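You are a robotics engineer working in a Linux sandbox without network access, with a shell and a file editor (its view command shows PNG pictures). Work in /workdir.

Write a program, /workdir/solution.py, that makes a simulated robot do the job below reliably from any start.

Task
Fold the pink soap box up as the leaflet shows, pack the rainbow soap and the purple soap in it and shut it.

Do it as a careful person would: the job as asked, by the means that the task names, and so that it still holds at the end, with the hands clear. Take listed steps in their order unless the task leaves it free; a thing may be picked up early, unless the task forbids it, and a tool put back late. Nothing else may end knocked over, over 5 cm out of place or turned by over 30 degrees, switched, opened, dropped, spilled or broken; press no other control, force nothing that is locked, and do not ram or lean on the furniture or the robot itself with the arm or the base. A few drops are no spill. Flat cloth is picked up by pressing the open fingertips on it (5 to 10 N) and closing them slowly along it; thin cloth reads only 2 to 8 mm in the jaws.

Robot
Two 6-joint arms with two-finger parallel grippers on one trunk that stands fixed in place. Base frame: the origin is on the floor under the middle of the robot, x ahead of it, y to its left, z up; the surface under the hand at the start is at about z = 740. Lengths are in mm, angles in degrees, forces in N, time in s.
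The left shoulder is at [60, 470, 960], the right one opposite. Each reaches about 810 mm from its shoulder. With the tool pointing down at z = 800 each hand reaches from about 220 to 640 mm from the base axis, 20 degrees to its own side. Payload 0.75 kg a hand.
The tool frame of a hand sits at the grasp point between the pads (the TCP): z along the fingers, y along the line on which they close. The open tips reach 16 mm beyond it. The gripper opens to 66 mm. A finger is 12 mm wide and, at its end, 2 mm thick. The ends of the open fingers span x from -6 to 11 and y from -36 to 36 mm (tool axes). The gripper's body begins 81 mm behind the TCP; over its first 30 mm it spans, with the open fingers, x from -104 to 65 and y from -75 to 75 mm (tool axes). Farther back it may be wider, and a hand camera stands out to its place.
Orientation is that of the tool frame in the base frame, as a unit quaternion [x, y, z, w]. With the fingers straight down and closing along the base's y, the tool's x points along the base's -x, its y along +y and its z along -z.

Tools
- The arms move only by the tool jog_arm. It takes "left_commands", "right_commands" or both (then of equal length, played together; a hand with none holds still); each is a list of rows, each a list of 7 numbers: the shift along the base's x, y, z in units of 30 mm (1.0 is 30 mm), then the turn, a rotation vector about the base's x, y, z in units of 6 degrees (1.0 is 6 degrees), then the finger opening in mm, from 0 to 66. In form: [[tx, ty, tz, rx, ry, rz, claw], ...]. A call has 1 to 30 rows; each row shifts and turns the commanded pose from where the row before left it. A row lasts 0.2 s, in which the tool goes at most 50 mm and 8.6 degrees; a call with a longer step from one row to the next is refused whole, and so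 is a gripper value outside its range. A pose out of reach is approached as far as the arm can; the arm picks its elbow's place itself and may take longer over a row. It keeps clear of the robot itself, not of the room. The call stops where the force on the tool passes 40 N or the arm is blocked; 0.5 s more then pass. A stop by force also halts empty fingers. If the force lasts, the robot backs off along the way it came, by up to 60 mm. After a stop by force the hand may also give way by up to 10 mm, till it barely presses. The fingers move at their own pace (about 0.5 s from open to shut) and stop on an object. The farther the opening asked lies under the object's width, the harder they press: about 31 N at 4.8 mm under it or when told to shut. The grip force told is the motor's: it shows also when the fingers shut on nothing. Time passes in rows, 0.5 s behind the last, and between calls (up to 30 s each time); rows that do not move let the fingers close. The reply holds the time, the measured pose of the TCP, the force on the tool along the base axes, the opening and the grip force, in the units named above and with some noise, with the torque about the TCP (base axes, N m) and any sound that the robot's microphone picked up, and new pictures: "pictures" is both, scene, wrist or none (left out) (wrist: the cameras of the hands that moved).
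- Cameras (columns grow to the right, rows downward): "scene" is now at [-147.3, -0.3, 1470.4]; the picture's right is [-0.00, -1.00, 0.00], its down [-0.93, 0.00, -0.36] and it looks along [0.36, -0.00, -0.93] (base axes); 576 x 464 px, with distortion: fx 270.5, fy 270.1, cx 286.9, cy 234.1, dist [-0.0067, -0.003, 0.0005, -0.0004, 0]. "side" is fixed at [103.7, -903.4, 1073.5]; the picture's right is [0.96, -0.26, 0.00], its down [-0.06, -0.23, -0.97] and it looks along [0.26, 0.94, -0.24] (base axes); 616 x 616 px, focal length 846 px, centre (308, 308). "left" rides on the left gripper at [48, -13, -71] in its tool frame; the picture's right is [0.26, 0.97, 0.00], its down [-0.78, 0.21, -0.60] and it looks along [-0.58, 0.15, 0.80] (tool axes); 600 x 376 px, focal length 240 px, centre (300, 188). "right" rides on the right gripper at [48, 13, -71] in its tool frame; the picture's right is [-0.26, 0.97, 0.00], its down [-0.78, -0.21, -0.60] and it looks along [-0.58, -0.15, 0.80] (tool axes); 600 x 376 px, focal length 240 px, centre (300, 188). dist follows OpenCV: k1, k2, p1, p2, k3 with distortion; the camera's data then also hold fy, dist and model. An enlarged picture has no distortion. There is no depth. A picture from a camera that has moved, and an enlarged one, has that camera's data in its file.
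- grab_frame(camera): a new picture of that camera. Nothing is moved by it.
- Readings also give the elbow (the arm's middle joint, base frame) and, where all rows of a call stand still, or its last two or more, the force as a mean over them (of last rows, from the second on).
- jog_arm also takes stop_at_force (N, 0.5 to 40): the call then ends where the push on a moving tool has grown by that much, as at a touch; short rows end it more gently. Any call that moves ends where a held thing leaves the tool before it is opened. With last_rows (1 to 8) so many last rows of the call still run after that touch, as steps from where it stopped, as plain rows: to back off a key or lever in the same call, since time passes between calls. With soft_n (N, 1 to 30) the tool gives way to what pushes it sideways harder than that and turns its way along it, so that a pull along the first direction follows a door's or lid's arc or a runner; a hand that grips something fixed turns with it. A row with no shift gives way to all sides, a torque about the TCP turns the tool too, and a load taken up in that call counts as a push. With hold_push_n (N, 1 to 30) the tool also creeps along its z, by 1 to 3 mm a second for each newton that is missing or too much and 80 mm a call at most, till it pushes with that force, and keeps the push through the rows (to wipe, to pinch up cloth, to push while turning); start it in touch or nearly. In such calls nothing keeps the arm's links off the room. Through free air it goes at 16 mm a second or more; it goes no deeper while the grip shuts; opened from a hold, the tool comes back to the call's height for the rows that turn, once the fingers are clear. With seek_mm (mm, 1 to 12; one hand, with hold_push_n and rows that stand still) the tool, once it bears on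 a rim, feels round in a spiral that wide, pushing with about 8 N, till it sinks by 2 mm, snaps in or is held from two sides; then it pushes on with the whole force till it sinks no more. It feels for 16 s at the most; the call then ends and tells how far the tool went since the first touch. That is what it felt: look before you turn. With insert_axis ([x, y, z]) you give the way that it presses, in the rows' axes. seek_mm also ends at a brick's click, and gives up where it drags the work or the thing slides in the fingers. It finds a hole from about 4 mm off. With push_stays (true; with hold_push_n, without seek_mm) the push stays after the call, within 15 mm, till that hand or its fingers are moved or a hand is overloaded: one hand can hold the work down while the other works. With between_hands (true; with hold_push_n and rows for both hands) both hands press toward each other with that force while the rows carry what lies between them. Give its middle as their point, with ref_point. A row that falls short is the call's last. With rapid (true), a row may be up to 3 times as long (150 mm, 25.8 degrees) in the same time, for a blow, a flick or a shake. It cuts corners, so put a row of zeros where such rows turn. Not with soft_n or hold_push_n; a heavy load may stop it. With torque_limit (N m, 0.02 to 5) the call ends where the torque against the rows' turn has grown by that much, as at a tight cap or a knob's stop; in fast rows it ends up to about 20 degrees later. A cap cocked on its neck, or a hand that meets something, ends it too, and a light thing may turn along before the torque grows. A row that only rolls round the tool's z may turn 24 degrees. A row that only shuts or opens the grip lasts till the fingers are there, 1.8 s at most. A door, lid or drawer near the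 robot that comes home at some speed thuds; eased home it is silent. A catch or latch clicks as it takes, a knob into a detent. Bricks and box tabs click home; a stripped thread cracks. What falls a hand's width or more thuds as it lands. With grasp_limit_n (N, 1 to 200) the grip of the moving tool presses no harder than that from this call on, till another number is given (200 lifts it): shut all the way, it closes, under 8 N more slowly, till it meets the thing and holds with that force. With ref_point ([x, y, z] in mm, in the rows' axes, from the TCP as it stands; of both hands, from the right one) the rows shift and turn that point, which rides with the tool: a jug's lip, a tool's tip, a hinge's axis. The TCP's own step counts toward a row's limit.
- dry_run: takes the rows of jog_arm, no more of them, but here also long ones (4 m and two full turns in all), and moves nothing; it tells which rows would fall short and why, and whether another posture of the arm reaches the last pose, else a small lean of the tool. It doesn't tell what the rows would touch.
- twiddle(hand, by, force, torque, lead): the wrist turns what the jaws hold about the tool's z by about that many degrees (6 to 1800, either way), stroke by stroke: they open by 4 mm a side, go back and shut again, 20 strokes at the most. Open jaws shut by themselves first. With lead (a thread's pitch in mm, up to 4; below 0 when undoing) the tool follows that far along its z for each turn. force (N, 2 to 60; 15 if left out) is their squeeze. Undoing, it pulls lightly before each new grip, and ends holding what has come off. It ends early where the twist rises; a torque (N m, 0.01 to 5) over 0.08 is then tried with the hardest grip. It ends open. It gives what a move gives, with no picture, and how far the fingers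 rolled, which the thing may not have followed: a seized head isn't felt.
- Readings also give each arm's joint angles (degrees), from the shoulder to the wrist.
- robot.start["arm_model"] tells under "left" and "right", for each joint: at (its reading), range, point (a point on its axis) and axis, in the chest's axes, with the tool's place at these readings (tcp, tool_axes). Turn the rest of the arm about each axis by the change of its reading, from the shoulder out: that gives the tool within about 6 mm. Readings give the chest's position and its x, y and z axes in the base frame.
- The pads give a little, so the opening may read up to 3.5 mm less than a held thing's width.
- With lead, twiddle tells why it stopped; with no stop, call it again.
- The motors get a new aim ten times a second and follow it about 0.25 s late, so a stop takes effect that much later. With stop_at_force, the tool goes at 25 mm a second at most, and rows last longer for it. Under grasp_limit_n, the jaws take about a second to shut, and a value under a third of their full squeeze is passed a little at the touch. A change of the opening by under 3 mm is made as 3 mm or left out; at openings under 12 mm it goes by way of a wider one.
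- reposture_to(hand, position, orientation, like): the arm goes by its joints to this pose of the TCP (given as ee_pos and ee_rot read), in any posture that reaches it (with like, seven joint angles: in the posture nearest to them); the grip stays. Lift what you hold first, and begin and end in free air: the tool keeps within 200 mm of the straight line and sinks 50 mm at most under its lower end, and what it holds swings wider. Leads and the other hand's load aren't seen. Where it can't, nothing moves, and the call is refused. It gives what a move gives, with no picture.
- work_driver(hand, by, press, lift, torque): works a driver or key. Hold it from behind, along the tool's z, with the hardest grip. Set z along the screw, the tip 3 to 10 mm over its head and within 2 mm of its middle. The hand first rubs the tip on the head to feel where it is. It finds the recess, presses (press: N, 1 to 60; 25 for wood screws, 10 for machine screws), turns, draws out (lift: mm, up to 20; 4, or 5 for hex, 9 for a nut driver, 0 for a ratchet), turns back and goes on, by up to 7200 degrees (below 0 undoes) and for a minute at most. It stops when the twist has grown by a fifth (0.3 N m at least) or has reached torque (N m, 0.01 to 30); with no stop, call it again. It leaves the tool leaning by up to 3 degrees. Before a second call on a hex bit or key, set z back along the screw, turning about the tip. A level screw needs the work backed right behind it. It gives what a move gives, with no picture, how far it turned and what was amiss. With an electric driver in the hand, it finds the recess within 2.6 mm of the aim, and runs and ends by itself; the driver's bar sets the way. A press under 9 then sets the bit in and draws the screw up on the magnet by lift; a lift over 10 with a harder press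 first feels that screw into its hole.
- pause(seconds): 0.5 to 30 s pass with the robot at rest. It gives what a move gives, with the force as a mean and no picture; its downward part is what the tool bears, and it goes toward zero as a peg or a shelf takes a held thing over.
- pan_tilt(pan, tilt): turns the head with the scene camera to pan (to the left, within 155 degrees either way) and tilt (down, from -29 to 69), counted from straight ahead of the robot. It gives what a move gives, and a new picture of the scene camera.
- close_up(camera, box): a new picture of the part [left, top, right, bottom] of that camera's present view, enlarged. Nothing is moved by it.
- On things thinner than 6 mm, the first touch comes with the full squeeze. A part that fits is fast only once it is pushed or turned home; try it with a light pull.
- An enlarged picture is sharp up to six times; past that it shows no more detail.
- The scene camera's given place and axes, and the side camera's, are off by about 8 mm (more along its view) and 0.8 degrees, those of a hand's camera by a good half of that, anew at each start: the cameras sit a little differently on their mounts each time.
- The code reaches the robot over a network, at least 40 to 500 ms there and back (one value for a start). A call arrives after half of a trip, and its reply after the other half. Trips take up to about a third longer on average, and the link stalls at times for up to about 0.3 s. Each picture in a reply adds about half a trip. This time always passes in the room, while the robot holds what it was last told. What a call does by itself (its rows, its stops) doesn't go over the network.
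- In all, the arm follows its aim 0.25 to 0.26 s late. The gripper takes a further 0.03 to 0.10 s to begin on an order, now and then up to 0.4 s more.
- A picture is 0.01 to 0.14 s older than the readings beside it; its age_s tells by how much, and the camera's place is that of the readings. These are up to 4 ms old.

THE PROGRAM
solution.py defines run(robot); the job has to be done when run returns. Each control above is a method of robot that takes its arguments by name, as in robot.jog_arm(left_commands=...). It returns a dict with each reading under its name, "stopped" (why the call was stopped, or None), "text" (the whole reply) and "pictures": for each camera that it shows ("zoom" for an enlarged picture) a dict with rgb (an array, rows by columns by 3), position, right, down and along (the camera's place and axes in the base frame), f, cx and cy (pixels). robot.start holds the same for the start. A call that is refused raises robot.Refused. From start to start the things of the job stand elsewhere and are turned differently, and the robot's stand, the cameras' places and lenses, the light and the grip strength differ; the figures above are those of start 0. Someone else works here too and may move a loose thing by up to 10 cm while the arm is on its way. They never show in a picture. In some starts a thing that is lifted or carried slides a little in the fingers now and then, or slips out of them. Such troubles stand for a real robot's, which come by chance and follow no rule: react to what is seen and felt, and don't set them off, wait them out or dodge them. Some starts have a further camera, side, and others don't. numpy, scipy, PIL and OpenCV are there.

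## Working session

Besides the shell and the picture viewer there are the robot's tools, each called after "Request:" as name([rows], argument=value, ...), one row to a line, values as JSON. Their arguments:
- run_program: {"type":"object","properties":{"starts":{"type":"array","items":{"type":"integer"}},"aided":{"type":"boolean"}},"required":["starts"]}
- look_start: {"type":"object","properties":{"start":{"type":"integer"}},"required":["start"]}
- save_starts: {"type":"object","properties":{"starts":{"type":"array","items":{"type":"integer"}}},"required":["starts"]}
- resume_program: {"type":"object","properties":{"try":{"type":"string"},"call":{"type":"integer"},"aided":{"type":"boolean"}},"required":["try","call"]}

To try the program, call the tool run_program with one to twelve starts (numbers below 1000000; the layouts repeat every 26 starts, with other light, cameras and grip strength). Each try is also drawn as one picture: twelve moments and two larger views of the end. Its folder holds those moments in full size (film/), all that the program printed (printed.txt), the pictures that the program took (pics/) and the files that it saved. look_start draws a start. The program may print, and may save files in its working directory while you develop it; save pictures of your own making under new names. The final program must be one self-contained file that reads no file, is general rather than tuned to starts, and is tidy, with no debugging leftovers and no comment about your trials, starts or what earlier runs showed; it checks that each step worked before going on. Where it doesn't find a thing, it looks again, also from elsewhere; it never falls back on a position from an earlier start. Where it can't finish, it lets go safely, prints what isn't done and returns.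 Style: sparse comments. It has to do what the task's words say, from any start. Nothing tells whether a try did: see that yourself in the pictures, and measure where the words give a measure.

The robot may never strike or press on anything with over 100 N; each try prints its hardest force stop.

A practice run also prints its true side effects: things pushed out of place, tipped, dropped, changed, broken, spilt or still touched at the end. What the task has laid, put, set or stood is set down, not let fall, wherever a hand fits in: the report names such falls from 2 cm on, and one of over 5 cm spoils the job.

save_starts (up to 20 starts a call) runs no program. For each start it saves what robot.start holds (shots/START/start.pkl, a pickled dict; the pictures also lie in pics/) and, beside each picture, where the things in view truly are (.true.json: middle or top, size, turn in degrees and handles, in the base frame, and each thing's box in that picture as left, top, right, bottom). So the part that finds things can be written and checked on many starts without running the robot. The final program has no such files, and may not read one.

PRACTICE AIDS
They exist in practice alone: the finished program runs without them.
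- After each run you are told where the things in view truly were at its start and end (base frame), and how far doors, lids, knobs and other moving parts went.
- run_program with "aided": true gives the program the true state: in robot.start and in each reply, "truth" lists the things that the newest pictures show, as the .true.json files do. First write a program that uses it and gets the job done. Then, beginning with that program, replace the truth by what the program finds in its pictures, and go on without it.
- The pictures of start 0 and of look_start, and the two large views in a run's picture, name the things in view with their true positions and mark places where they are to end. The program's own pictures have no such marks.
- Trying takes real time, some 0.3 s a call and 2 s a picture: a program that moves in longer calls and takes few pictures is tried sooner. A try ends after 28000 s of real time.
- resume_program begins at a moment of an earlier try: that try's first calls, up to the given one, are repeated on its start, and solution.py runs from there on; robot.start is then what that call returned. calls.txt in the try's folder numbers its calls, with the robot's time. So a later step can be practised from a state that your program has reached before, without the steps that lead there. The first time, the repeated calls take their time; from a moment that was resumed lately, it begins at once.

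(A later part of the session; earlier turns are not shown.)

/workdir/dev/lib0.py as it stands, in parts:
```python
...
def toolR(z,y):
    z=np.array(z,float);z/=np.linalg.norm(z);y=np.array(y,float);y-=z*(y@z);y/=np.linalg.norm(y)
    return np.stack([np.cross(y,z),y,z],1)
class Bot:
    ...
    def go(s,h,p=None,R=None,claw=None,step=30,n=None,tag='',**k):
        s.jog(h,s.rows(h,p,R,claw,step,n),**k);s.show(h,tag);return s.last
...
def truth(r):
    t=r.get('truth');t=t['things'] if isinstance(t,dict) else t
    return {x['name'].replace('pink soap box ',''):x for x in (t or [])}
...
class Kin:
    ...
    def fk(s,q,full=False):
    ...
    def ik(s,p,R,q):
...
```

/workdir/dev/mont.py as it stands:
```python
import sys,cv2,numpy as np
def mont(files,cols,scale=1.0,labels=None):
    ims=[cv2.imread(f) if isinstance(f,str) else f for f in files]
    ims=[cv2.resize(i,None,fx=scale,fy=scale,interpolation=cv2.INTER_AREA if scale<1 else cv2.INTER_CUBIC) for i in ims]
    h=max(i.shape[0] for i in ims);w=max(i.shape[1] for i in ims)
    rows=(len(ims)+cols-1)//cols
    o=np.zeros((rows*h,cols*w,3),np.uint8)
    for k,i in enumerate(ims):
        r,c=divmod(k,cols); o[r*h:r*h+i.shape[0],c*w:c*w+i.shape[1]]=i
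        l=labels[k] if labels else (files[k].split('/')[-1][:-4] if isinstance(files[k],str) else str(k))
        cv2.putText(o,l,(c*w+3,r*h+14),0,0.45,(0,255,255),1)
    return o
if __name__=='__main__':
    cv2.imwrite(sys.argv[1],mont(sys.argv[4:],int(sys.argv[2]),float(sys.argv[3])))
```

```bash
cd /workdir; cat > dev/vis0.py <<'E'
import numpy as np,cv2,json
from scipy.spatial.transform import Rotation as Rot
TH=2.6
HALF=[(65.8,208.1),(77.3,180.5),(82.6,180.5),(82.6,173.5),(110.4,163.1),(110.4,124.6),(103.2,110.4),(95.3,100),(83.1,93.6),(82.6,87.6),(86.5,87.6),(86.8,48.3),(90.1,48.3),(90.1,92.3),(111,92.3),(120.9,73),(120.9,48.2),(122.7,48.2),(122.7,-48.2),(120.9,-48.2),(120.9,-73.3),(111,-93),(90.1,-93),(90.1,-48.3),(86.8,-48.3),(87,-88),(84,-88),(81.1,-127.8),(65.1,-127.8),(63.3,-130.4),(31.9,-130.4),(30.2,-127.8)]
OUT=np.array(HALF+[(-x,y) for x,y in HALF[::-1]])
def samples(step=3.):
    P=[];D=[]
    for a,b in zip(OUT,np.roll(OUT,-1,0)):
        L=np.linalg.norm(b-a)
        if L<8 or (abs(abs(a[0])-88.5)<2.5 and abs(abs(b[0])-88.5)<2.5):continue
        for t in np.arange(2,L-2,step):P.append(a+(b-a)*t/L);D.append((b-a)/L)
    P=np.array(P);D=np.array(D);N=np.c_[-D[:,1],D[:,0]]
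    return np.c_[P,np.full(len(P),TH)],np.c_[D,np.zeros(len(P))],np.c_[N,np.zeros(len(P))]
def loadcam(f):
    c={k:np.array(v) if isinstance(v,list) else v for k,v in json.load(open(f[:-4]+'.json')).items()};c['rgb']=cv2.imread(f)[...,::-1].copy();return c
def camR(c): return Rot.from_matrix(np.stack([c['right'],c['down'],c['along']],1)).as_matrix()
def project(c,R,p,P):
    X=(P-p)@R;z=np.maximum(X[...,2],1)
    return np.stack([c['cx']-.5+c['f']*X[...,0]/z,c['cy']-.5+c['f']*X[...,1]/z],-1),X
def samp(im,uv): return cv2.remap(im,uv[...,0].astype(np.float32),uv[...,1].astype(np.float32),cv2.INTER_LINEAR,borderValue=np.nan)
def fitblank(c,R,p,ranges=(30,20,12,8,5,3,3),prior=(8,4)):
    f=cv2.GaussianBlur(c['rgb'].astype(np.float32),(0,0),.7);s=f.sum(2)
    red=f[...,0]-f[...,1];rel=red/(s+40);pk=(rel>.065)&(f[...,2]>.85*f[...,1])&(s>130)
    P,D,N=samples();R0,p0=R,p
    for rg in ranges:
        uv,X=project(c,R,p,P);t=project(c,R,p,P+D*.1)[0]-uv;t/=np.linalg.norm(t,axis=1)[:,None]+1e-9
        n=np.c_[-t[:,1],t[:,0]];n*=np.sign(((project(c,R,p,P+N*.1)[0]-uv)*n).sum(1))[:,None]
        k=np.arange(-rg-6,rg+6.1,.5);L=uv[:,None]+n[:,None]*k[None,:,None]
        a=samp(red,L);b=samp(s,L);m=samp(pk.astype(np.float32),L)
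        g=a[:,10:-14]-a[:,14:-10];ok=(m[:,6:-18]>.5)&(m[:,24:]<.5)&(b[:,24:]>.45*b[:,6:-18])
        g=np.where(ok&np.isfinite(g),g,0);j=g.argmax(1);v=(g.max(1)>8)&(X[:,2]>20)
        i=np.arange(len(P));gl=g[i,np.maximum(j-1,0)];gr=g[i,np.minimum(j+1,g.shape[1]-1)];g0=g[i,j]
        off=k[12:-12][j]+.5*np.clip((gr-gl)/(2*(2*g0-gl-gr)+1e-6),-.5,.5)
        if v.sum()<20:return None
        tg=(uv+n*off[:,None])[v];Pv=P[v];nv=n[v]
        for it in range(4):
            u,X=project(c,R,p,Pv);r=((u-tg)*nv).sum(1)
            gX=c['f']/X[:,2:]*np.c_[nv,-(nv*X[:,:2]).sum(1)/X[:,2]];gw=gX@R.T
            J=np.c_[-gw,np.cross(gw,Pv-p)];sc=max(.5,rg/5);w=1/(1+(r/sc)**2)/(max(1,rg/4)**2)
            W=np.r_[[1/prior[0]**2]*3,[1/np.radians(prior[1])**2]*3]
            e=np.r_[p-p0,Rot.from_matrix(R@R0.T).as_rotvec()]
            A=J.T@(J*w[:,None])+np.diag(W);d=-np.linalg.solve(A,J.T@(w*r)+W*e)
            p=p+d[:3];R=Rot.from_rotvec(d[3:]).as_matrix()@R
    return R,p,int((np.abs(r)<1).sum()),np.median(np.abs(r)),np.sqrt(np.diag(np.linalg.inv(A)))
E
cat > dev/a4.py <<'E'
exec(open('/workdir/dev/lib0.py').read());exec(open('/workdir/dev/vis0.py').read())
import sys,glob;sys.path.insert(0,'/workdir/dev')
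from mont import mont
run=sys.argv[1];log,st=pickle.load(open(run+'/log.pkl','rb'))
T=truth(st)['pink soap box'];c0=np.array(T['centre']);c0[2]=740;B=Rot.from_euler('z',T['yaw'],degrees=True).as_matrix()
ims=[];res=[]
for h in('left','right'):
    L=[l for l in log if l['h']==h and l['tag']=='arrive'];F=sorted(glob.glob(run+f'/pics/*_{h}.png'))[1:]
    for l,f in zip(L,F):
        c=loadcam(f);R=B.T@camR(c);p=B.T@(c['position']-c0)
        o=fitblank(c,R,p);im=c['rgb'][...,::-1].copy()
        if o is None:continue
        P=samples()[0]
        for (RR,pp),col in(((R,p),(255,0,0)),(o[:2],(0,255,0))):
            uv,X=project(c,RR,pp,P)
            for u in uv[X[:,2]>10]:cv2.circle(im,tuple(np.clip(u,-99,999).round().astype(int)),1,col,-1)
        ims.append(im);r=l['r'];tp=np.array(r[h+'_ee_pos']);tR=Rot.from_quat(r[h+'_ee_rot']).as_matrix()
        dR=B@o[0]@R.T@B.T;cp=B@o[1]+c0;tcp=cp+dR@(tp-c['position'])
        w=np.degrees(Rot.from_matrix(dR).as_rotvec())
        print(h[0],np.array(r[h+'_joint angles'])[[0,1,3,4,5,6]].round(0),o[2],round(o[3],2),'sd',o[4][:3].max().round(1),'dtcp',tcp-tp,'drot',w,'tool',tR.T@w)
        res.append((h,r,tcp,dR@tR,o))
pickle.dump((res,st),open(run+'/fit.pkl','wb'))
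cv2.imwrite('/workdir/dev/m.png',mont(ims[::3][:9],3,.8))
E
python3 dev/a4.py runs/006_start17
```

```text
l [ 44.  13. 115. -13.  41.  11.] 157 0.11 sd 1.8 dtcp [ 5.3 -6.8  2.1] drot [ 0.2 -0.9  1.6] tool [-1.1 -0.3 -1.4]
l [ 41.   7. 130.  65.  27. -76.] 160 0.17 sd 1.2 dtcp [ 3.1 -5.4 -2. ] drot [1.4 0.2 0.6] tool [-0.8  1.2 -0.6]
l [55. 26. 90. 17. 44. 64.] 271 0.2 sd 0.5 dtcp [ 7.5 -2.9 -6. ] drot [ 1.  -0.9  1.9] tool [-0.5 -1.9 -1.3]
l [60. 41. 59.  1. 74. 38.] 164 0.17 sd 1.2 dtcp [ 7.9 -5.8 -3.7] drot [ 0.3 -1.5  2.6] tool [-1.1 -1.5 -2.4]
l [ 45.  22. 106.  41.  48.  26.] 247 0.25 sd 0.6 dtcp [ 5.9 -4.2 -8.2] drot [ 2.1 -0.8  1. ] tool [-1.7 -1.5 -0.9]
l [ 37.  24. 100.  52.  49. -11.] 168 0.12 sd 1.6 dtcp [ 2.3 -2.7 -6. ] drot [1.8 0.6 1.1] tool [-1.7  0.  -1.5]
l [ 73.  34.  84. -50.  47.  71.] 124 0.11 sd 2.1 dtcp [  3.7 -11.5   4.3] drot [-1.2 -0.8  0.6] tool [-0.1 -1.1 -1.1]
l [ 28.  21. 107.  42.  46.  -1.] 165 0.16 sd 1.0 dtcp [ 5.6 -2.4 -6.4] drot [1.4 0.1 1.6] tool [-1.4 -0.8 -1.4]
l [36. 41. 68. 36. 68. 40.] 175 0.12 sd 1.4 dtcp [ 3.   1.7 -9.7] drot [ 2.1 -0.8  1.9] tool [-1.  -2.2 -1.7]
l [ 50.  21. 103.  -1.  55.  51.] 174 0.14 sd 0.8 dtcp [10.2 -4.2 -2.9] drot [ 0.4 -1.2  2. ] tool [-0.5 -1.2 -2. ]
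l [50. 52. 45. 13. 79.  5.] 85 0.15 sd 3.7 dtcp [ 6.4 -5.1 -2.4] drot [ 1.6 -0.2  2.3] tool [-1.4  0.4 -2.4]
l [ 52.  22. 105. -34.  32.  74.] 160 0.16 sd 1.3 dtcp [ 5.7 -8.9  2.5] drot [-0.3 -0.7  1.3] tool [-0.4 -0.8 -1.2]
l [46. 56. 38. 12. 80. 40.] 133 0.18 sd 1.5 dtcp [ 8.4 -1.5 -5.5] drot [ 1.3 -1.4  2.6] tool [-1.3 -1.8 -2.3]
l [ 50.  33.  82.  11.  62. -13.] 128 0.19 sd 0.8 dtcp [  5.2 -10.   -6.7] drot [ 1.3 -1.4  2.3] tool [-2.  -0.  -2.2]
r [ 41.  17. 107. -13.  28.  58.] 83 0.09 sd 5.1 dtcp [-1.  -3.8 -4.5] drot [-3.2  0.2  2.2] tool [ 2.1  0.7 -3.2]
r [ 52.  31.  87. -18.  50.   6.] 172 0.07 sd 1.6 dtcp [ 8.  -7.6 -1.3] drot [-2.7 -1.1  1.7] tool [ 2.   1.1 -2.5]
r [ 62.  28.  94. -19.  47.  89.] 109 0.11 sd 1.8 dtcp [ 4.4 -6.5  0.3] drot [-2.8 -0.6  2.4] tool [ 1.7 -0.8 -3.2]
r [ 42.  22. 106.  69.  41. -16.] 275 0.11 sd 0.6 dtcp [-8.4 -1.5 -8.5] drot [-2.   0.1  4.4] tool [ 1.9  3.6 -2.7]
r [48. 42. 64.  1. 74. -8.] 221 0.11 sd 0.8 dtcp [ 6.2 -9.3 -3. ] drot [-3.  -0.7  1.8] tool [ 2.2  2.2 -1.8]
r [ 31.  16. 116.  53.  34. -95.] 255 0.1 sd 1.2 dtcp [-0.2  2.  -9.5] drot [-2.3  0.6  4.2] tool [-2.8  2.2 -3.3]
r [ 29.  22. 104.  52.  44. -75.] 288 0.1 sd 0.9 dtcp [-3.2 -0.5 -9.5] drot [-2.2  0.3  4.2] tool [-1.9  3.  -3.1]
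r [43. 35. 72. 10. 70. 24.] 122 0.11 sd 2.8 dtcp [ 2.3 -8.8 -5.4] drot [-3.  -0.4  2.5] tool [ 3.   0.9 -2.3]
r [ 58.  24.  99.  -6.  46. -13.] 180 0.07 sd 1.5 dtcp [10.2 -8.7 -2.7] drot [-2.8 -1.   2.1] tool [ 1.4  2.1 -2.6]
r [ 64.  24.  98. -48.  46.  80.] 145 0.09 sd 1.5 dtcp [ 8.1 -5.2  0.2] drot [-2.1 -1.5  2. ] tool [ 0.6 -1.3 -2.9]
r [60. 28. 91. -2. 48.  0.] 205 0.12 sd 1.0 dtcp [  8.  -10.3  -2.1] drot [-3.  -1.4  2.2] tool [ 2.1  1.8 -2.9]
r [56. 45. 62. 15. 57.  9.] 196 0.18 sd 0.5 dtcp [  1.3 -11.5  -6.3] drot [-3.2 -1.1  2.6] tool [ 2.6  2.  -2.7]
r [ 64.  51.  57. -37.  58.  33.] 105 0.09 sd 1.9 dtcp [ 4.5 -6.6  2.2] drot [-2.1 -1.5  1. ] tool [ 1.8 -0.2 -2.1]
r [ 56.  37.  84. -31.  44.   1.] 193 0.1 sd 1.0 dtcp [ 9.2 -3.8 -0.1] drot [-2.5 -1.7  1.6] tool [ 1.8  0.9 -2.7]
```

View /workdir/dev/m.png

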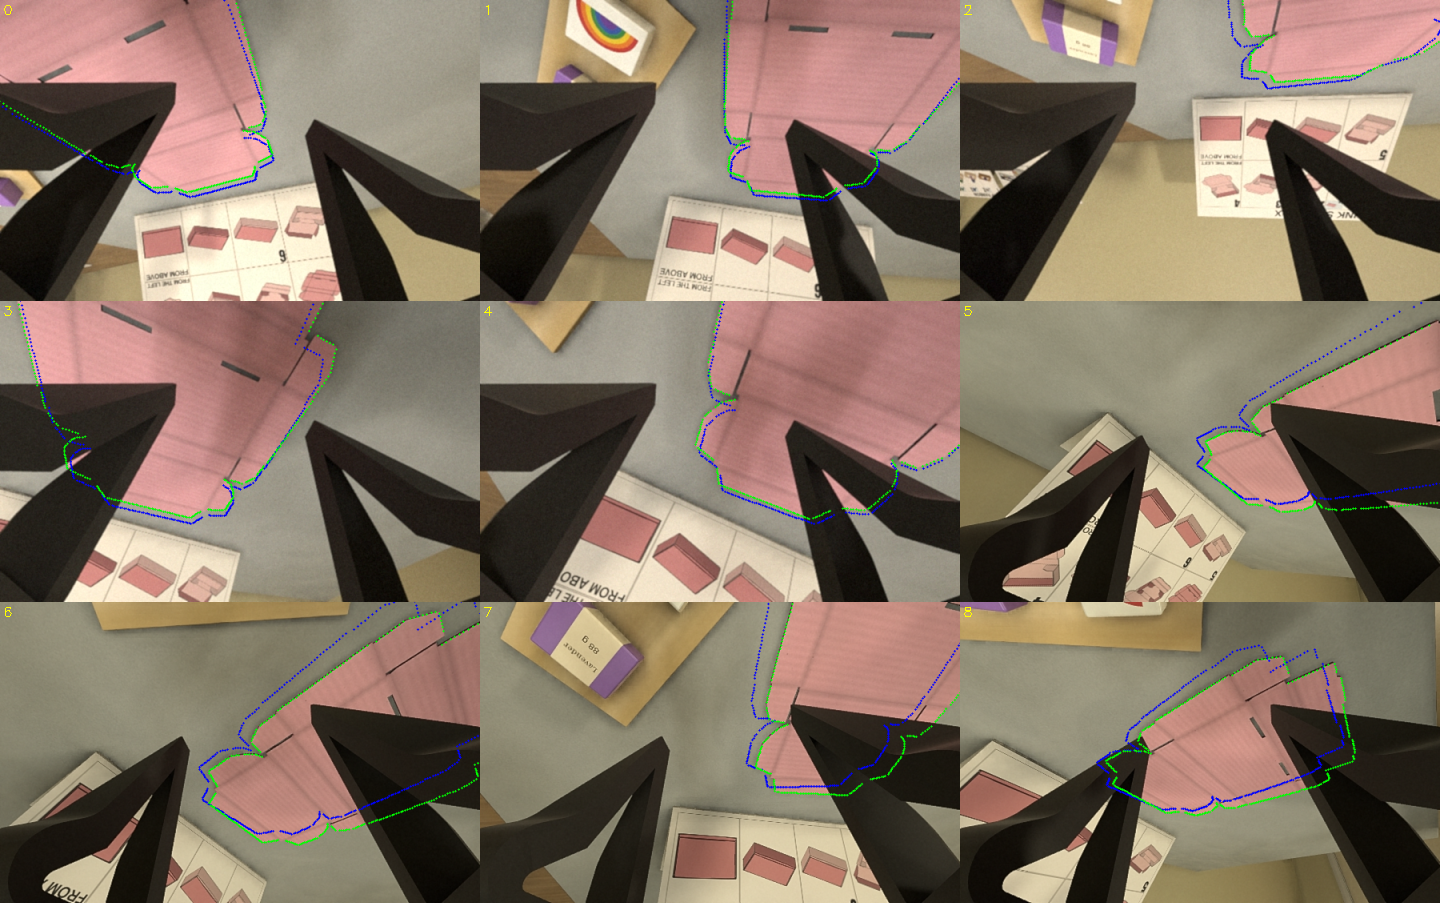

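```bash
cd /workdir; sed -i 's/np.sqrt(np.diag(np.linalg.inv(A)))$/np.sqrt(np.diag(np.linalg.inv(A))),A-np.diag(W)/' dev/vis0.py; python3 dev/a4.py runs/006_start17 >/dev/null; cat > dev/a5.py <<'E'
exec(open('/workdir/dev/lib0.py').read());exec(open('/workdir/dev/vis0.py').read())
import sys,glob
from scipy.optimize import least_squares
np.set_printoptions(precision=2,suppress=True,linewidth=170)
run=sys.argv[1];res,st=pickle.load(open(run+'/fit.pkl','rb'))
T=truth(st)['pink soap box'];c0=np.array(T['centre']);c0[2]=740
D=[];K={h:Kin(st,h) for h in('left','right')};M={}
for h in K:
    c=st['pictures'][h];tR=Rot.from_quat(st[h+'_ee_rot']).as_matrix();M[h]=(tR.T@camR(c),tR.T@(c['position']-st[h+'_ee_pos']));print(M[h])
def grav(k,q):
    p,R,J,A,P=k.fk(q,True);ms=[(1,(P[1]+P[2])/2,.8),(2,(P[2]+P[4])/2,.9),(4,P[5],.3),(5,p-R[:,2]*100,.7)]
    return np.array([sum(A[i]@np.cross((x-P[i])/1000,[0,0,-9.8*m]) for j,x,m in ms if j>=i) for i in range(6)])
for h,r,_,_,o in res:
    k=K[h];q,e=k.ik(np.array(r[h+'_ee_pos']),Rot.from_quat(r[h+'_ee_rot']).as_matrix(),np.radians(np.array(r[h+'_joint angles'])[k.IDX]))
    w,V=np.linalg.eigh(o[5]);D.append((h,q,o[0],o[1],np.sqrt(np.maximum(w,0))[:,None]*V.T,grav(k,q)))
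def err(x):
    B=Rot.from_euler('z',T['yaw']+x[2],degrees=True).as_matrix();c=c0+[x[0],x[1],0];E=[]
    for h,q,R,p,S,g in D:
        y=x[3:27] if h=='left' else x[27:]
        tp,tR,_=K[h].fk(q+np.radians(y[:6]+y[12:18]*g+y[18:24]*np.tanh(g/.05)))
        cR=tR@Rot.from_rotvec(np.radians(y[9:12])).as_matrix()@M[h][0];cp=tp+tR@(M[h][1]+y[6:9])
        E.append(np.r_[B.T@(cp-c)-p,Rot.from_matrix(B.T@cR@R.T).as_rotvec()])
    return E
for name,sg,sb in(('offsets',1e-3,1e-3),('+sag',.5,1e-3),('+lash',1e-3,.5),('both',.5,.5)):
    pr=np.r_[.3,.3,.3,np.tile(np.r_[[2]*6,[3]*3,[.4]*3,[sg]*6,[sb]*6],2)]
    f=lambda x:np.r_[np.concatenate([d[4]@e for d,e in zip(D,err(x))])/2,x/pr]
    s=least_squares(f,np.zeros(51));x=s.x;E=np.array(err(x))
    print(name,'cost',round(s.cost),'rms pos',E[:,:3].std(0),'rot',np.degrees(E[:,3:].std(0)),'box',x[:3])
    for y in(x[3:27],x[27:]):print('  off',y[:6],'cam',y[6:12],'sag',y[12:18],'lash',y[18:])
E
python3 dev/a5.py runs/006_start17
```

```text
Traceback (most recent call last):
  File "/workdir/dev/a5.py", line 9, in <module>
    c=st['pictures'][h];tR=Rot.from_quat(st[h+'_ee_rot']).as_matrix();M[h]=(tR.T@camR(c),tR.T@(c['position']-st[h+'_ee_pos']));print(M[h])
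      ~~^^^^^^^^^^^^
KeyError: 'pictures'
```

```bash
cd /workdir; sed -i "s|c=st\['pictures'\]\[h\];|c=loadcam(run+f'/pics/000_{h}.png');|" dev/a5.py; python3 dev/a5.py runs/006_start17
```

```text
(array([[ 0.26, -0.78, -0.58],
       [ 0.97,  0.21,  0.15],
       [ 0.  , -0.59,  0.8 ]]), array([ 48.46, -13.09, -70.84]))
(array([[-0.26, -0.78, -0.58],
       [ 0.97, -0.2 , -0.16],
       [ 0.  , -0.6 ,  0.8 ]]), array([ 48.73,  13.53, -71.32]))
offsets cost 753 rms pos [1.56 1.74 1.87] rot [0.35 0.29 0.26] box [-1.46 -1.92 -0.97]
  off [ 0.92  0.86 -0.72 -1.98 -0.57  2.61] cam [-5.78 -0.66  0.84 -0.08 -0.14 -0.07] sag [-0. -0.  0.  0.  0.  0.] lash [ 0.  0. -0. -0.  0.  0.]
  off [ 0.61  0.47 -0.22 -2.97  1.65  0.41] cam [ 1.39 -4.38 -1.74 -0.1   0.42  0.09] sag [ 0. -0. -0.  0.  0. -0.] lash [ 0.  0. -0.  0. -0. -0.]
+sag cost 580 rms pos [1.52 1.76 1.64] rot [0.34 0.25 0.31] box [-1.01 -1.24 -1.1 ]
  off [ 0.89  0.95 -2.24 -2.06 -0.81  2.5 ] cam [-6.46 -0.44  2.82 -0.01 -0.03 -0.07] sag [ 0.   -0.08  0.54  0.12 -0.1   0.  ] lash [-0.  0. -0. -0. -0.  0.]
  off [ 0.56  2.01 -2.79 -2.92  1.9   0.48] cam [ 1.83 -4.08 -0.24 -0.21  0.12  0.09] sag [-0.   -0.16  0.56  0.75 -0.   -0.  ] lash [ 0.  0. -0. -0. -0. -0.]
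+lash cost 742 rms pos [1.51 1.74 1.84] rot [0.33 0.29 0.26] box [-1.6  -2.01 -1.02]
  off [ 0.94  0.86 -0.71 -2.01 -0.57  2.6 ] cam [-5.74 -0.69  0.54 -0.08 -0.14 -0.07] sag [ 0. -0.  0.  0.  0.  0.] lash [-0.    0.05 -0.04 -0.03  0.    0.01]
  off [ 0.6   0.36 -0.15 -2.93  1.68  0.41] cam [ 1.49 -4.27 -1.19 -0.08  0.4   0.09] sag [-0. -0. -0.  0.  0. -0.] lash [ 0.    0.02 -0.01  0.11 -0.01 -0.06]
both cost 523 rms pos [1.51 1.74 1.74] rot [0.37 0.25 0.33] box [-0.77 -1.13 -1.13]
  off [ 0.71  1.03 -2.88 -2.05 -0.86  2.25] cam [-5.91 -1.49  3.05 -0.14 -0.01 -0.04] sag [ 0.   -0.1   0.77  0.64  0.64  0.  ] lash [-0.    0.06 -0.18 -0.31 -0.29  0.  ]
  off [ 0.51  1.67 -2.35 -2.88  1.86  0.46] cam [ 1.5  -3.92 -0.02 -0.18  0.2   0.08] sag [ 0.   -0.14  0.51  0.92  0.52 -0.  ] lash [ 0.    0.1  -0.15 -0.07 -0.15 -0.02]
```

```bash
cd /workdir; python3 - <<'E'
exec(open('/workdir/dev/lib0.py').read());exec(open('/workdir/dev/vis0.py').read())
import sys;sys.path.insert(0,'/workdir/dev')
from mont import mont
ims=[]
for s in (17,3):
  st=pickle.load(open(f'shots/{s}/start.pkl','rb'))
  for h in('left','right'):
    c=st['pictures'][h];tR=Rot.from_quat(st[h+'_ee_rot']).as_matrix();tp=np.array(st[h+'_ee_pos'])
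    im=(255*(c['rgb'][...,::-1]/255.)**.6).astype(np.uint8)
    for sy in(-1,1):
        P=np.array([[x,sy*y,16] for x in(-6,6) for y in(33,35)]);uv,_=project(c,camR(c),c['position'],P@tR.T+tp)
        u,v=uv.mean(0).astype(int)-[35,30];cr=cv2.resize(im[v:v+70,u:u+70],None,fx=5,fy=5,interpolation=cv2.INTER_CUBIC)
        for q in uv:cv2.circle(cr,tuple(((q-[u,v]+.5)*5).astype(int)),2,(0,255,0),-1)
        ims.append(cr)
cv2.imwrite('dev/m.png',mont(ims,4,1))
E
```

```text
(no output)
```

View /workdir/dev/m.png

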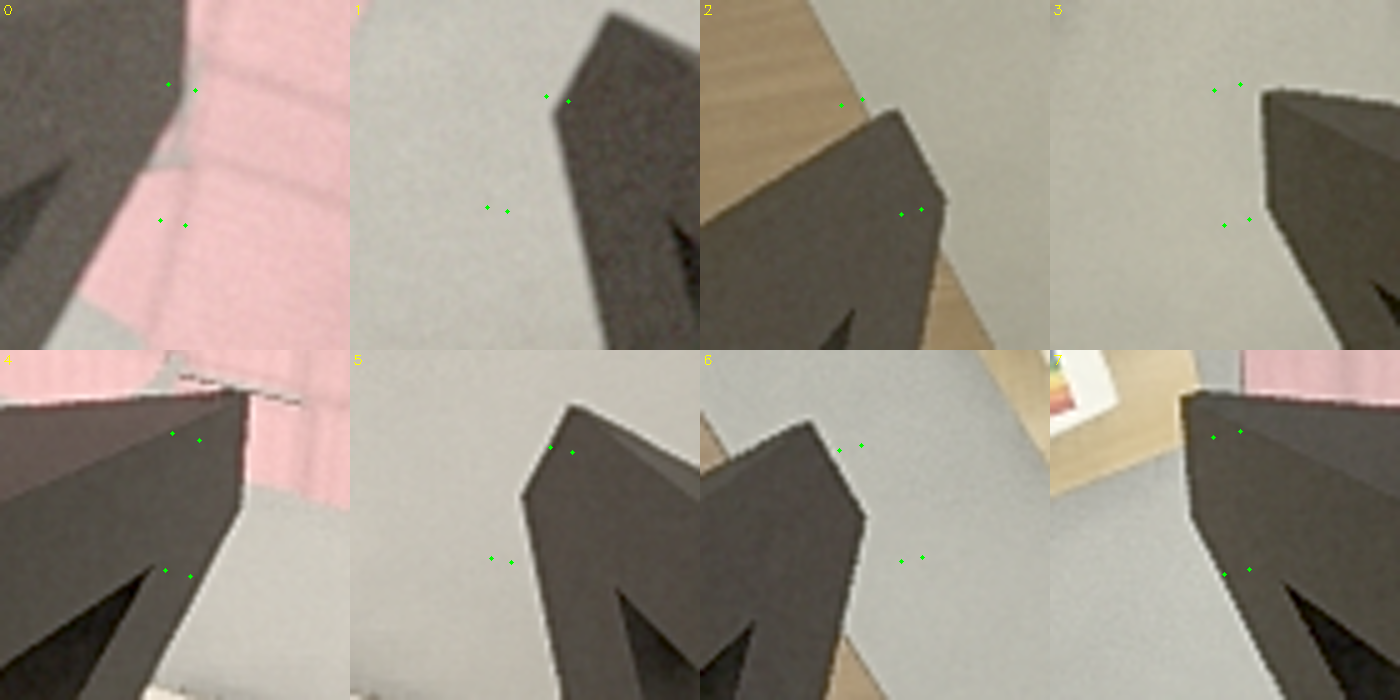

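```bash
cd /workdir; cat >> dev/vis0.py <<'E'
def tip_corners(gray,c,Rm,pm):
    out=[]
    for sy in(-1,1):
        P=np.array([[5,sy*33,16],[-5,sy*33,16],[0,sy*34.5,0]],float);uv=project(c,Rm,pm,P)[0]
        u,v=uv[:2].mean(0).astype(int)-45;g=cv2.resize(gray[v:v+90,u:u+90].astype(np.float32),None,fx=4,fy=4,interpolation=cv2.INTER_CUBIC)
        lo,hi=np.percentile(g,[8,60]);m=(g<lo+.45*(hi-lo)).astype(np.uint8)
        m=cv2.morphologyEx(m,cv2.MORPH_OPEN,np.ones((7,7),np.uint8))|(m&cv2.dilate(cv2.morphologyEx(m,cv2.MORPH_OPEN,np.ones((7,7),np.uint8)),np.ones((7,7),np.uint8)))
        n,lab,stt,_=cv2.connectedComponentsWithStats(m);m=lab==1+stt[1:,4].argmax()
        pts=(np.argwhere(m)[:,::-1]+.5)/4-.5+[u,v]
        e=uv[0]-uv[1];e/=np.linalg.norm(e);n=np.array([e[1],-e[0]]);n*=np.sign(n@(uv[0]-uv[2]))
        for d in(n+.9*e,n-.3*e):
            s=pts@d;out.append(pts[s>s.max()-.25].mean(0))
    return np.array(out)
E
python3 - <<'E'
exec(open('/workdir/dev/lib0.py').read());exec(open('/workdir/dev/vis0.py').read())
from scipy.optimize import least_squares
np.set_printoptions(precision=2)
D=[]
for s in range(26):
  st=pickle.load(open(f'shots/{s}/start.pkl','rb'))
  for h in('left','right'):
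    c=st['pictures'][h];tR=Rot.from_quat(st[h+'_ee_rot']).as_matrix();Rm=tR.T@camR(c);pm=tR.T@(c['position']-st[h+'_ee_pos'])
    D.append((s,h,c,Rm,pm,tip_corners(c['rgb'].mean(2),c,Rm,pm)))
print([ (np.mean([d[4] for d in D if d[1]==h],0),np.std([d[4] for d in D if d[1]==h],0),np.std([d[2]['f'] for d in D if d[1]==h])) for h in('left','right')])
def one(d,P):
    f=lambda x:np.r_[(project(d[2],Rot.from_rotvec(np.radians(x[3:])).as_matrix()@d[3],d[4]+x[:3],P)[0]-d[5]).ravel()/.5,x/[3,3,3,.3,.3,.3]]
    return least_squares(f,np.zeros(6))
P=np.array([[5,-33,16],[-5,-33,16],[5,33,16],[-5,33,16.]])
S=[one(d,P) for d in D];good=[i for i,s in enumerate(S) if s.cost<30];print(len(good),np.round([s.cost for s in S]))
X=np.array([S[i].x for i in good]);print('mean',X.mean(0),'sd',X.std(0));print('res',np.mean([S[i].fun[:8]*.5 for i in good if D[i][1]=='left'],0),np.mean([S[i].fun[:8]*.5 for i in good if D[i][1]=='right'],0))
print(S[34].x,S[35].x)
E
```

```text
[(array([ 48.05, -12.56, -70.53]), array([0.33, 0.49, 0.2 ]), np.float64(2.842170943040401e-14)), (array([ 47.67,  13.  , -71.23]), array([0.94, 0.77, 0.2 ]), np.float64(2.842170943040401e-14))]
52 [ 8.  1.  4.  4.  5.  1.  4.  3.  3.  5.  6. 10.  4. 10.  3.  7.  4.  8.  8.  3.  3.  2.  3.  9. 12.  5.  5.  5.  2. 15.  4.  2.  2.  1. 10.  2.  3.  4.  6.
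  5.  5.  5.  9.  6.  1.  3.  6.  3.  6.  4.  3.  4.]
mean [-3.48 -0.28  0.67  0.01 -0.09 -0.02] sd [3.95 2.84 4.08 0.12 0.06 0.19]
res [ 0.08 -0.03 -0.    0.12  0.14 -0.47 -0.26  0.43] [-0.08 -0.39  0.2   0.39 -0.14 -0.18  0.06  0.23]
[-10.72   0.31   3.09   0.09  -0.19  -0.14] [-0.34 -3.06  1.51 -0.01 -0.05  0.14]
```

```bash
cd /workdir; cat > dev/e4.py <<'E'
def run(robot):
    b=Bot(robot);b.show=lambda *a:None
    rng=np.random.default_rng(2);log=[]
    b.go('left',[300,380,1050]);b.go('right',[300,-380,1050])
    for h,sg in(('left',1),('right',-1)):
        K=Kin(robot.start,h);k=0
        while k<9:
            p=np.array([rng.uniform(300,430),rng.uniform(-100,260)*sg,rng.uniform(870,900)])
            az=np.radians(rng.uniform(-100,0))*sg;t=np.radians(rng.uniform(0,50))
            d=np.array([np.cos(az),np.sin(az),0]);z=d*np.sin(t)+[0,0,-np.cos(t)]
            a=np.radians(rng.uniform(-90,20))*sg;R=toolR(z,[-np.sin(a),np.cos(a),0])
            q0=np.radians(np.array(b.last[h+'_joint angles'])[K.IDX])
            q,e=K.ik(p,R,q0)
            if e>.1 or q[2]<.5 or abs(q[4])<.5 or abs(q[3])>1.7:continue
            k+=1
            b.go(h,p,R)
            s=rng.choice([-1,1],6)*np.radians([2,3.5,3,2,2,2])
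            for f in (1,0,-1,0):
                pp,RR,_=K.fk(q+f*s);b.go(h,pp,RR,n=6)
                log.append(dict(h=h,f=f,s=s,p=b.p[h].copy(),R=b.R[h].copy(),r={k:v for k,v in b.last.items() if k not in('pictures','text','truth')}))
        b.go(h,[300,380*sg,1050],toolR([0,0,-1],[0,1,0]))
    pickle.dump((log,{k:v for k,v in robot.start.items() if k not in('pictures',)}),open('log.pkl','wb'))
E
cat dev/lib0.py dev/e4.py > solution.py; python3 - <<'E'
exec(open('/workdir/dev/lib0.py').read());exec(open('/workdir/dev/vis0.py').read())
import glob
np.set_printoptions(precision=2)
run='runs/006_start17';log,st=pickle.load(open(run+'/log.pkl','rb'))
for h in('left','right'):
    L=[l for l in log if l['h']==h and l['tag']=='arrive'];F=sorted(glob.glob(run+f'/pics/*_{h}.png'))[1:];o=[]
    for l,f in zip(L,F):
        c=loadcam(f);r=l['r'];tR=Rot.from_quat(r[h+'_ee_rot']).as_matrix();o.append(np.r_[tR.T@(c['position']-r[h+'_ee_pos']),np.degrees(Rot.from_matrix(tR.T@camR(c)).as_rotvec())])
    print(np.mean(o,0),np.std(o,0))
E
```

```text
[ 48.33 -12.83 -70.61 -31.03 -24.06  72.48] [0.18 0.29 0.2  0.06 0.08 0.07]
[ 48.02  13.49 -71.14 -25.52 -33.36 100.83] [0.53 0.25 0.36 0.06 0.1  0.08]
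```

Request:
run_program(starts=[17,3])

```text
start 17: the program ran to its end; ended at 191 s after 94 calls; force stops 0; side effects: none; picture: runs/007_start17/film.png
truly, at the start (base frame, mm): pink soap box middle [382.0, 97.0, 741.0], turned -96.0 degrees; rainbow soap middle [320.0, -131.0, 758.0], turned -130.0 degrees; pink soap box inside top [384.0, 97.0, 743.0], turned -96.0 degrees; purple soap middle [389.0, -198.0, 758.0], turned -137.0 degrees; pink soap box inner wall middle [271.0, 110.0, 741.0], turned to -0.0 degrees (shut 90.0, open 0.0); pink soap box wall top middle [292.0, 107.0, 741.0], turned to -0.0 degrees (shut 90.0, open 0.0); pink soap box front wall middle [313.0, 105.0, 741.0], turned to -0.0 degrees (shut 90.0, open 0.0); soap board middle [354.0, -165.0, 743.0], turned -134.0 degrees; pink soap box right front ear middle [301.0, 1.0, 741.0], turned to 0.0 degrees (shut 90.0, open 0.0); pink soap box left front ear middle [324.0, 209.0, 741.0], turned to 0.0 degrees (shut 90.0, open 0.0); pink soap box right side middle [371.0, -7.0, 741.0], turned to 0.0 degrees (shut 90.0, open 0.0); pink soap box left side middle [394.0, 201.0, 741.0], turned to 0.0 degrees (shut 90.0, open 0.0); pink soap box back wall middle [452.0, 89.0, 741.0], turned to -0.0 degrees (shut 90.0, open 0.0); pink soap box right back ear middle [439.0, -14.0, 741.0], turned to 0.0 degrees (shut 90.0, open 0.0); pink soap box left back ear middle [463.0, 193.0, 741.0], turned to 0.0 degrees (shut 90.0, open 0.0); pink soap box lid middle [516.0, 82.0, 741.0], turned to -0.0 degrees (shut 90.0, open 0.0)
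truly, at the end (base frame, mm): pink soap box middle [382.0, 97.0, 741.0], turned -96.0 degrees; rainbow soap middle [320.0, -131.0, 758.0], turned -130.0 degrees; pink soap box inside top [384.0, 97.0, 743.0], turned -96.0 degrees; purple soap middle [389.0, -198.0, 758.0], turned -137.0 degrees; pink soap box left front ear middle [324.0, 209.0, 741.0], turned to 0.0 degrees (shut 90.0, open 0.0); pink soap box left side middle [394.0, 201.0, 741.0], turned to 0.0 degrees (shut 90.0, open 0.0); soap board middle [354.0, -165.0, 743.0], turned -134.0 degrees; pink soap box left back ear middle [463.0, 193.0, 741.0], turned to 0.0 degrees (shut 90.0, open 0.0); pink soap box inner wall middle [271.0, 110.0, 741.0], turned to -0.0 degrees (shut 90.0, open 0.0); pink soap box wall top middle [292.0, 107.0, 741.0], turned to -0.0 degrees (shut 90.0, open 0.0); pink soap box front wall middle [313.0, 105.0, 741.0], turned to -0.0 degrees (shut 90.0, open 0.0); pink soap box left lid wing middle [529.0, 176.0, 741.0], turned to 0.0 degrees (shut 90.0, open 0.0)
truly, parts that move: pink soap box inner wall turns from 90 (shut) to 0 (open) degrees: -0 at the start, -0 to -0 on the way, -0 at the end; pink soap box wall top turns from 90 (shut) to 0 (open) degrees: -0 at the start, -0 to -0 on the way, -0 at the end; pink soap box front wall turns from 90 (shut) to 0 (open) degrees: -0 at the start, -0 to -0 on the way, -0 at the end; pink soap box right front ear turns from 90 (shut) to 0 (open) degrees: 0 at the start, 0 to 0 on the way, 0 at the end; pink soap box left front ear turns from 90 (shut) to 0 (open) degrees: 0 at the start, 0 to 0 on the way, 0 at the end; pink soap box right side turns from 90 (shut) to 0 (open) degrees: 0 at the start, 0 to 0 on the way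, 0 at the end; pink soap box left side turns from 90 (shut) to 0 (open) degrees: 0 at the start, 0 to 0 on the way, 0 at the end; pink soap box back wall turns from 90 (shut) to 0 (open) degrees: -0 at the start, -0 to -0 on the way, -0 at the end

start 3: the program ran to its end; ended at 198 s after 94 calls; force stops 0; side effects: none; picture: runs/007_start3/film.png
truly, at the start (base frame, mm): pink soap box middle [391.0, 170.0, 741.0], turned -180.0 degrees; rainbow soap middle [380.0, -108.0, 758.0], turned -169.0 degrees; pink soap box inside top [391.0, 168.0, 743.0], turned -180.0 degrees; purple soap middle [391.0, -204.0, 758.0], turned -176.0 degrees; soap board middle [386.0, -156.0, 743.0], turned -173.0 degrees; pink soap box lid flap middle [391.0, -24.0, 741.0], turned to 0.0 degrees (shut 90.0, open 0.0); pink soap box front wall middle [391.0, 240.0, 741.0], turned to -0.0 degrees (shut 90.0, open 0.0); pink soap box wall top middle [391.0, 261.0, 741.0], turned to -0.0 degrees (shut 90.0, open 0.0); pink soap box inner wall middle [391.0, 282.0, 741.0], turned to -0.0 degrees (shut 90.0, open 0.0); pink soap box right side middle [286.0, 170.0, 741.0], turned to 0.0 degrees (shut 90.0, open 0.0); pink soap box right front ear middle [286.0, 240.0, 741.0], turned to 0.0 degrees (shut 90.0, open 0.0); pink soap box back wall middle [391.0, 100.0, 741.0], turned to -0.0 degrees (shut 90.0, open 0.0); pink soap box right lid wing middle [296.0, 33.0, 741.0], turned to 0.0 degrees (shut 90.0, open 0.0); pink soap box right back ear middle [286.0, 101.0, 741.0], turned to 0.0 degrees (shut 90.0, open 0.0); pink soap box left side middle [495.0, 170.0, 741.0], turned to 0.0 degrees (shut 90.0, open 0.0); pink soap box left front ear middle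 [495.0, 240.0, 741.0], turned to 0.0 degrees (shut 90.0, open 0.0)
truly, at the end (base frame, mm): pink soap box middle [391.0, 170.0, 741.0], turned -180.0 degrees; rainbow soap middle [380.0, -108.0, 758.0], turned -169.0 degrees; pink soap box inside top [391.0, 168.0, 743.0], turned -180.0 degrees; purple soap middle [391.0, -204.0, 758.0], turned -176.0 degrees; pink soap box inner wall middle [391.0, 282.0, 741.0], turned to -0.0 degrees (shut 90.0, open 0.0); pink soap box right front ear middle [286.0, 240.0, 741.0], turned to 0.0 degrees (shut 90.0, open 0.0); pink soap box wall top middle [391.0, 261.0, 741.0], turned to -0.0 degrees (shut 90.0, open 0.0); pink soap box front wall middle [391.0, 240.0, 741.0], turned to -0.0 degrees (shut 90.0, open 0.0); pink soap box right side middle [286.0, 170.0, 741.0], turned to 0.0 degrees (shut 90.0, open 0.0); soap board middle [386.0, -156.0, 743.0], turned -173.0 degrees; pink soap box left front ear middle [495.0, 240.0, 741.0], turned to 0.0 degrees (shut 90.0, open 0.0); pink soap box right back ear middle [286.0, 101.0, 741.0], turned to 0.0 degrees (shut 90.0, open 0.0); pink soap box left side middle [495.0, 170.0, 741.0], turned to 0.0 degrees (shut 90.0, open 0.0); pink soap box back wall middle [391.0, 100.0, 741.0], turned to -0.0 degrees (shut 90.0, open 0.0)
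truly, parts that move: pink soap box lid flap turns from 90 (shut) to 0 (open) degrees: 0 at the start, 0 to 0 on the way, 0 at the end; pink soap box front wall turns from 90 (shut) to 0 (open) degrees: -0 at the start, -0 to -0 on the way, -0 at the end; pink soap box wall top turns from 90 (shut) to 0 (open) degrees: -0 at the start, -0 to -0 on the way, -0 at the end; pink soap box inner wall turns from 90 (shut) to 0 (open) degrees: -0 at the start, -0 to -0 on the way, -0 at the end; pink soap box right side turns from 90 (shut) to 0 (open) degrees: 0 at the start, 0 to 0 on the way, 0 at the end; pink soap box right front ear turns from 90 (shut) to 0 (open) degrees: 0 at the start, 0 to 0 on the way, 0 at the end; pink soap box back wall turns from 90 (shut) to 0 (open) degrees: -0 at the start, -0 to -0 on the way, -0 at the end; pink soap box right lid wing turns from 90 (shut) to 0 (open) degrees: 0 at the start, 0 to 0 on the way, 0 at the end
```

```bash
cd /workdir; cat > dev/a6.py <<'E'
exec(open('/workdir/dev/lib0.py').read())
import sys
from scipy.optimize import least_squares
np.set_printoptions(precision=2,suppress=True,linewidth=170)
def grav(k,q):
    p,R,J,A,P=k.fk(q,True);ms=[(1,(P[1]+P[2])/2,.8),(2,(P[2]+P[4])/2,.9),(4,P[5],.3),(5,p-R[:,2]*100,.7)]
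    return np.array([sum(A[i]@np.cross((x-P[i])/1000,[0,0,-9.8*m]) for j,x,m in ms if j>=i) for i in range(6)])
for run in sys.argv[1:]:
  log,st=pickle.load(open(run+'/log.pkl','rb'))
  for h in('left','right'):
    K=Kin(st,h);L=[l for l in log if l['h']==h];D=[]
    for i,l in enumerate(L):
        if i%4==0:continue
        r=l['r'];qm=np.radians(np.array(r[h+'_joint angles'])[K.IDX]);p=np.array(r[h+'_ee_pos']);R=Rot.from_quat(r[h+'_ee_rot']).as_matrix()
        q,e=K.ik(p,R,qm);qc,e=K.ik(l['p'],l['R'],qm);J=K.fk(q)[2]
        D.append((q,qc,np.sign(l['s'])*(1 if i%4==3 else -1),grav(K,q),J,l['R'],J.T@np.r_[np.array(r[h+'_ft_force'])/1000,r[h+'_wrist_torque']]))
    band=np.array([np.degrees((D[i+2][1]-D[i+2][0])-(D[i][1]-D[i][0]))*D[i+2][2]/2 for i in range(0,len(D),3)])
    fr=np.array([-(D[i+2][6]-D[i][6])*D[i+2][2]/2 for i in range(0,len(D),3)])
    G=np.array([D[i][3] for i in range(0,len(D),3)])
    print(run,h,'band',band.mean(0),band.std(0),'fric',fr.mean(0),fr.std(0));print('  g2',G[:,1],'b2',band[:,1],'\n  g3',G[:,2],'b3',band[:,2])
    g0=grav(K,K.at)
    def f(x):
        o=[]
        for q,qc,d,g,J,R,_ in D:
            e=J@(qc-q-np.radians(x[:6]*d+x[6:12]*g+x[18:24]*d*np.abs(g)))-np.r_[x[12:15],R@np.radians(x[15:18])];o.append(np.r_[e[:3],np.degrees(e[3:])*3])
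        return np.r_[np.ravel(o),x[6:12]*2,x[18:]*5]
    s=least_squares(f,np.zeros(24));x=s.x;E=s.fun[:-12].reshape(-1,6)
    print('  band',x[:6],x[18:],'sag',x[6:12],'off',x[12:18],'\n  rms',E.std(0)/[1,1,1,3,3,3],'g0',g0,'pred off',K.fk(K.at)[2]@np.radians(x[6:12]*g0))
E
python3 dev/a6.py runs/007_start17 runs/007_start3
```

```text
runs/007_start17 left band [0.11 1.17 0.4  0.22 0.16 0.08] [0.07 0.16 0.13 0.08 0.12 0.2 ] fric [0.23 0.67 1.23 0.1  0.44 0.01] [0.17 0.55 0.67 0.1  0.86 0.03]
  g2 [ 8.3   6.19  5.81  5.3   4.99 10.26  9.25  8.71 10.21] b2 [1.21 1.19 1.25 0.96 0.84 1.15 1.3  1.25 1.39] 
  g3 [4.18 3.65 3.7  3.74 3.78 4.44 4.01 4.01 4.2 ] b3 [0.4  0.32 0.1  0.51 0.42 0.53 0.5  0.48 0.3 ]
  band [0.16 0.62 0.38 0.14 0.22 0.14] [-0.    0.07  0.    0.03 -0.02  0.  ] sag [ 0.   -0.18 -0.09 -0.04 -0.04 -0.  ] off [ 0.38 -0.5  -9.05 -1.01  0.58  0.04] 
  rms [0.63 0.64 0.57 0.13 0.13 0.17] g0 [ 0.    7.27  4.24 -0.   -0.01 -0.  ] pred off [-0.5   0.88 11.51 -0.02 -0.01 -0.  ]
runs/007_start17 right band [0.22 1.23 0.46 0.16 0.14 0.14] [0.04 0.1  0.17 0.09 0.16 0.16] fric [0.24 0.87 1.3  0.   0.27 0.02] [0.25 0.72 0.59 0.17 0.82 0.02]
  g2 [ 7.31  8.56  6.05  8.76  6.51 10.17  6.53  7.34  8.05] b2 [1.31 1.33 1.31 1.33 1.09 1.22 1.22 1.04 1.18] 
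  g3 [3.7  4.1  3.58 3.99 3.54 4.34 3.61 4.1  3.86] b3 [0.51 0.49 0.85 0.44 0.42 0.14 0.47 0.43 0.38]
  band [0.21 0.55 0.5  0.11 0.13 0.14] [-0.    0.08 -0.02 -0.04  0.04 -0.  ] sag [ 0.   -0.17 -0.08 -0.25  0.14 -0.  ] off [ 0.67  0.79 -7.17  0.73  0.68  0.07] 
  rms [0.69 0.76 0.82 0.11 0.17 0.15] g0 [ 0.    6.56  4.25 -0.   -0.01  0.  ] pred off [-0.56 -0.68  9.6   0.02 -0.02  0.  ]
runs/007_start3 left band [0.18 1.2  0.5  0.13 0.21 0.23] [0.07 0.2  0.17 0.13 0.11 0.13] fric [0.2  0.56 1.44 0.06 0.38 0.02] [0.21 0.78 0.91 0.09 1.03 0.02]
  g2 [ 8.29  6.15  5.83  5.26  4.97 10.22  9.24  8.68 10.19] b2 [1.31 0.93 1.04 1.09 0.92 1.42 1.41 1.27 1.44] 
  g3 [4.17 3.65 3.71 3.73 3.77 4.43 4.01 4.   4.21] b3 [0.7  0.58 0.44 0.68 0.42 0.39 0.64 0.57 0.11]
  band [0.2  0.53 0.42 0.16 0.21 0.17] [ 0.    0.08  0.02 -0.   -0.01 -0.  ] sag [ 0.   -0.16 -0.09  0.04 -0.41 -0.  ] off [ 0.36 -0.92 -7.7  -0.81  0.92 -0.05] 
  rms [0.53 0.71 0.62 0.16 0.12 0.15] g0 [ 0.    6.73  4.25  0.   -0.01 -0.  ] pred off [-0.25  0.22  9.8  -0.02 -0.02  0.  ]
runs/007_start3 right band [0.21 1.05 0.44 0.09 0.17 0.14] [0.06 0.09 0.12 0.11 0.16 0.13] fric [ 0.26  0.78  1.45 -0.02  0.32  0.02] [0.24 0.8  0.59 0.17 0.86 0.03]
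  g2 [ 7.34  8.58  6.02  8.79  6.52 10.2   6.56  7.36  8.07] b2 [0.98 1.2  0.95 1.06 0.98 1.2  1.02 1.   1.04] 
  g3 [3.7  4.13 3.61 3.99 3.56 4.37 3.65 4.11 3.87] b3 [0.51 0.28 0.52 0.53 0.21 0.47 0.33 0.56 0.55]
  band [0.19 0.48 0.25 0.07 0.17 0.17] [-0.    0.07  0.06  0.06  0.    0.  ] sag [-0.   -0.16 -0.08 -0.25 -0.03 -0.  ] off [ 0.02 -0.37 -7.8   0.81  0.72  0.01] 
  rms [0.59 0.62 0.63 0.12 0.11 0.12] g0 [ 0.    6.95  4.23  0.   -0.01 -0.  ] pred off [ 0.21  0.26 10.09  0.02 -0.02  0.  ]
```

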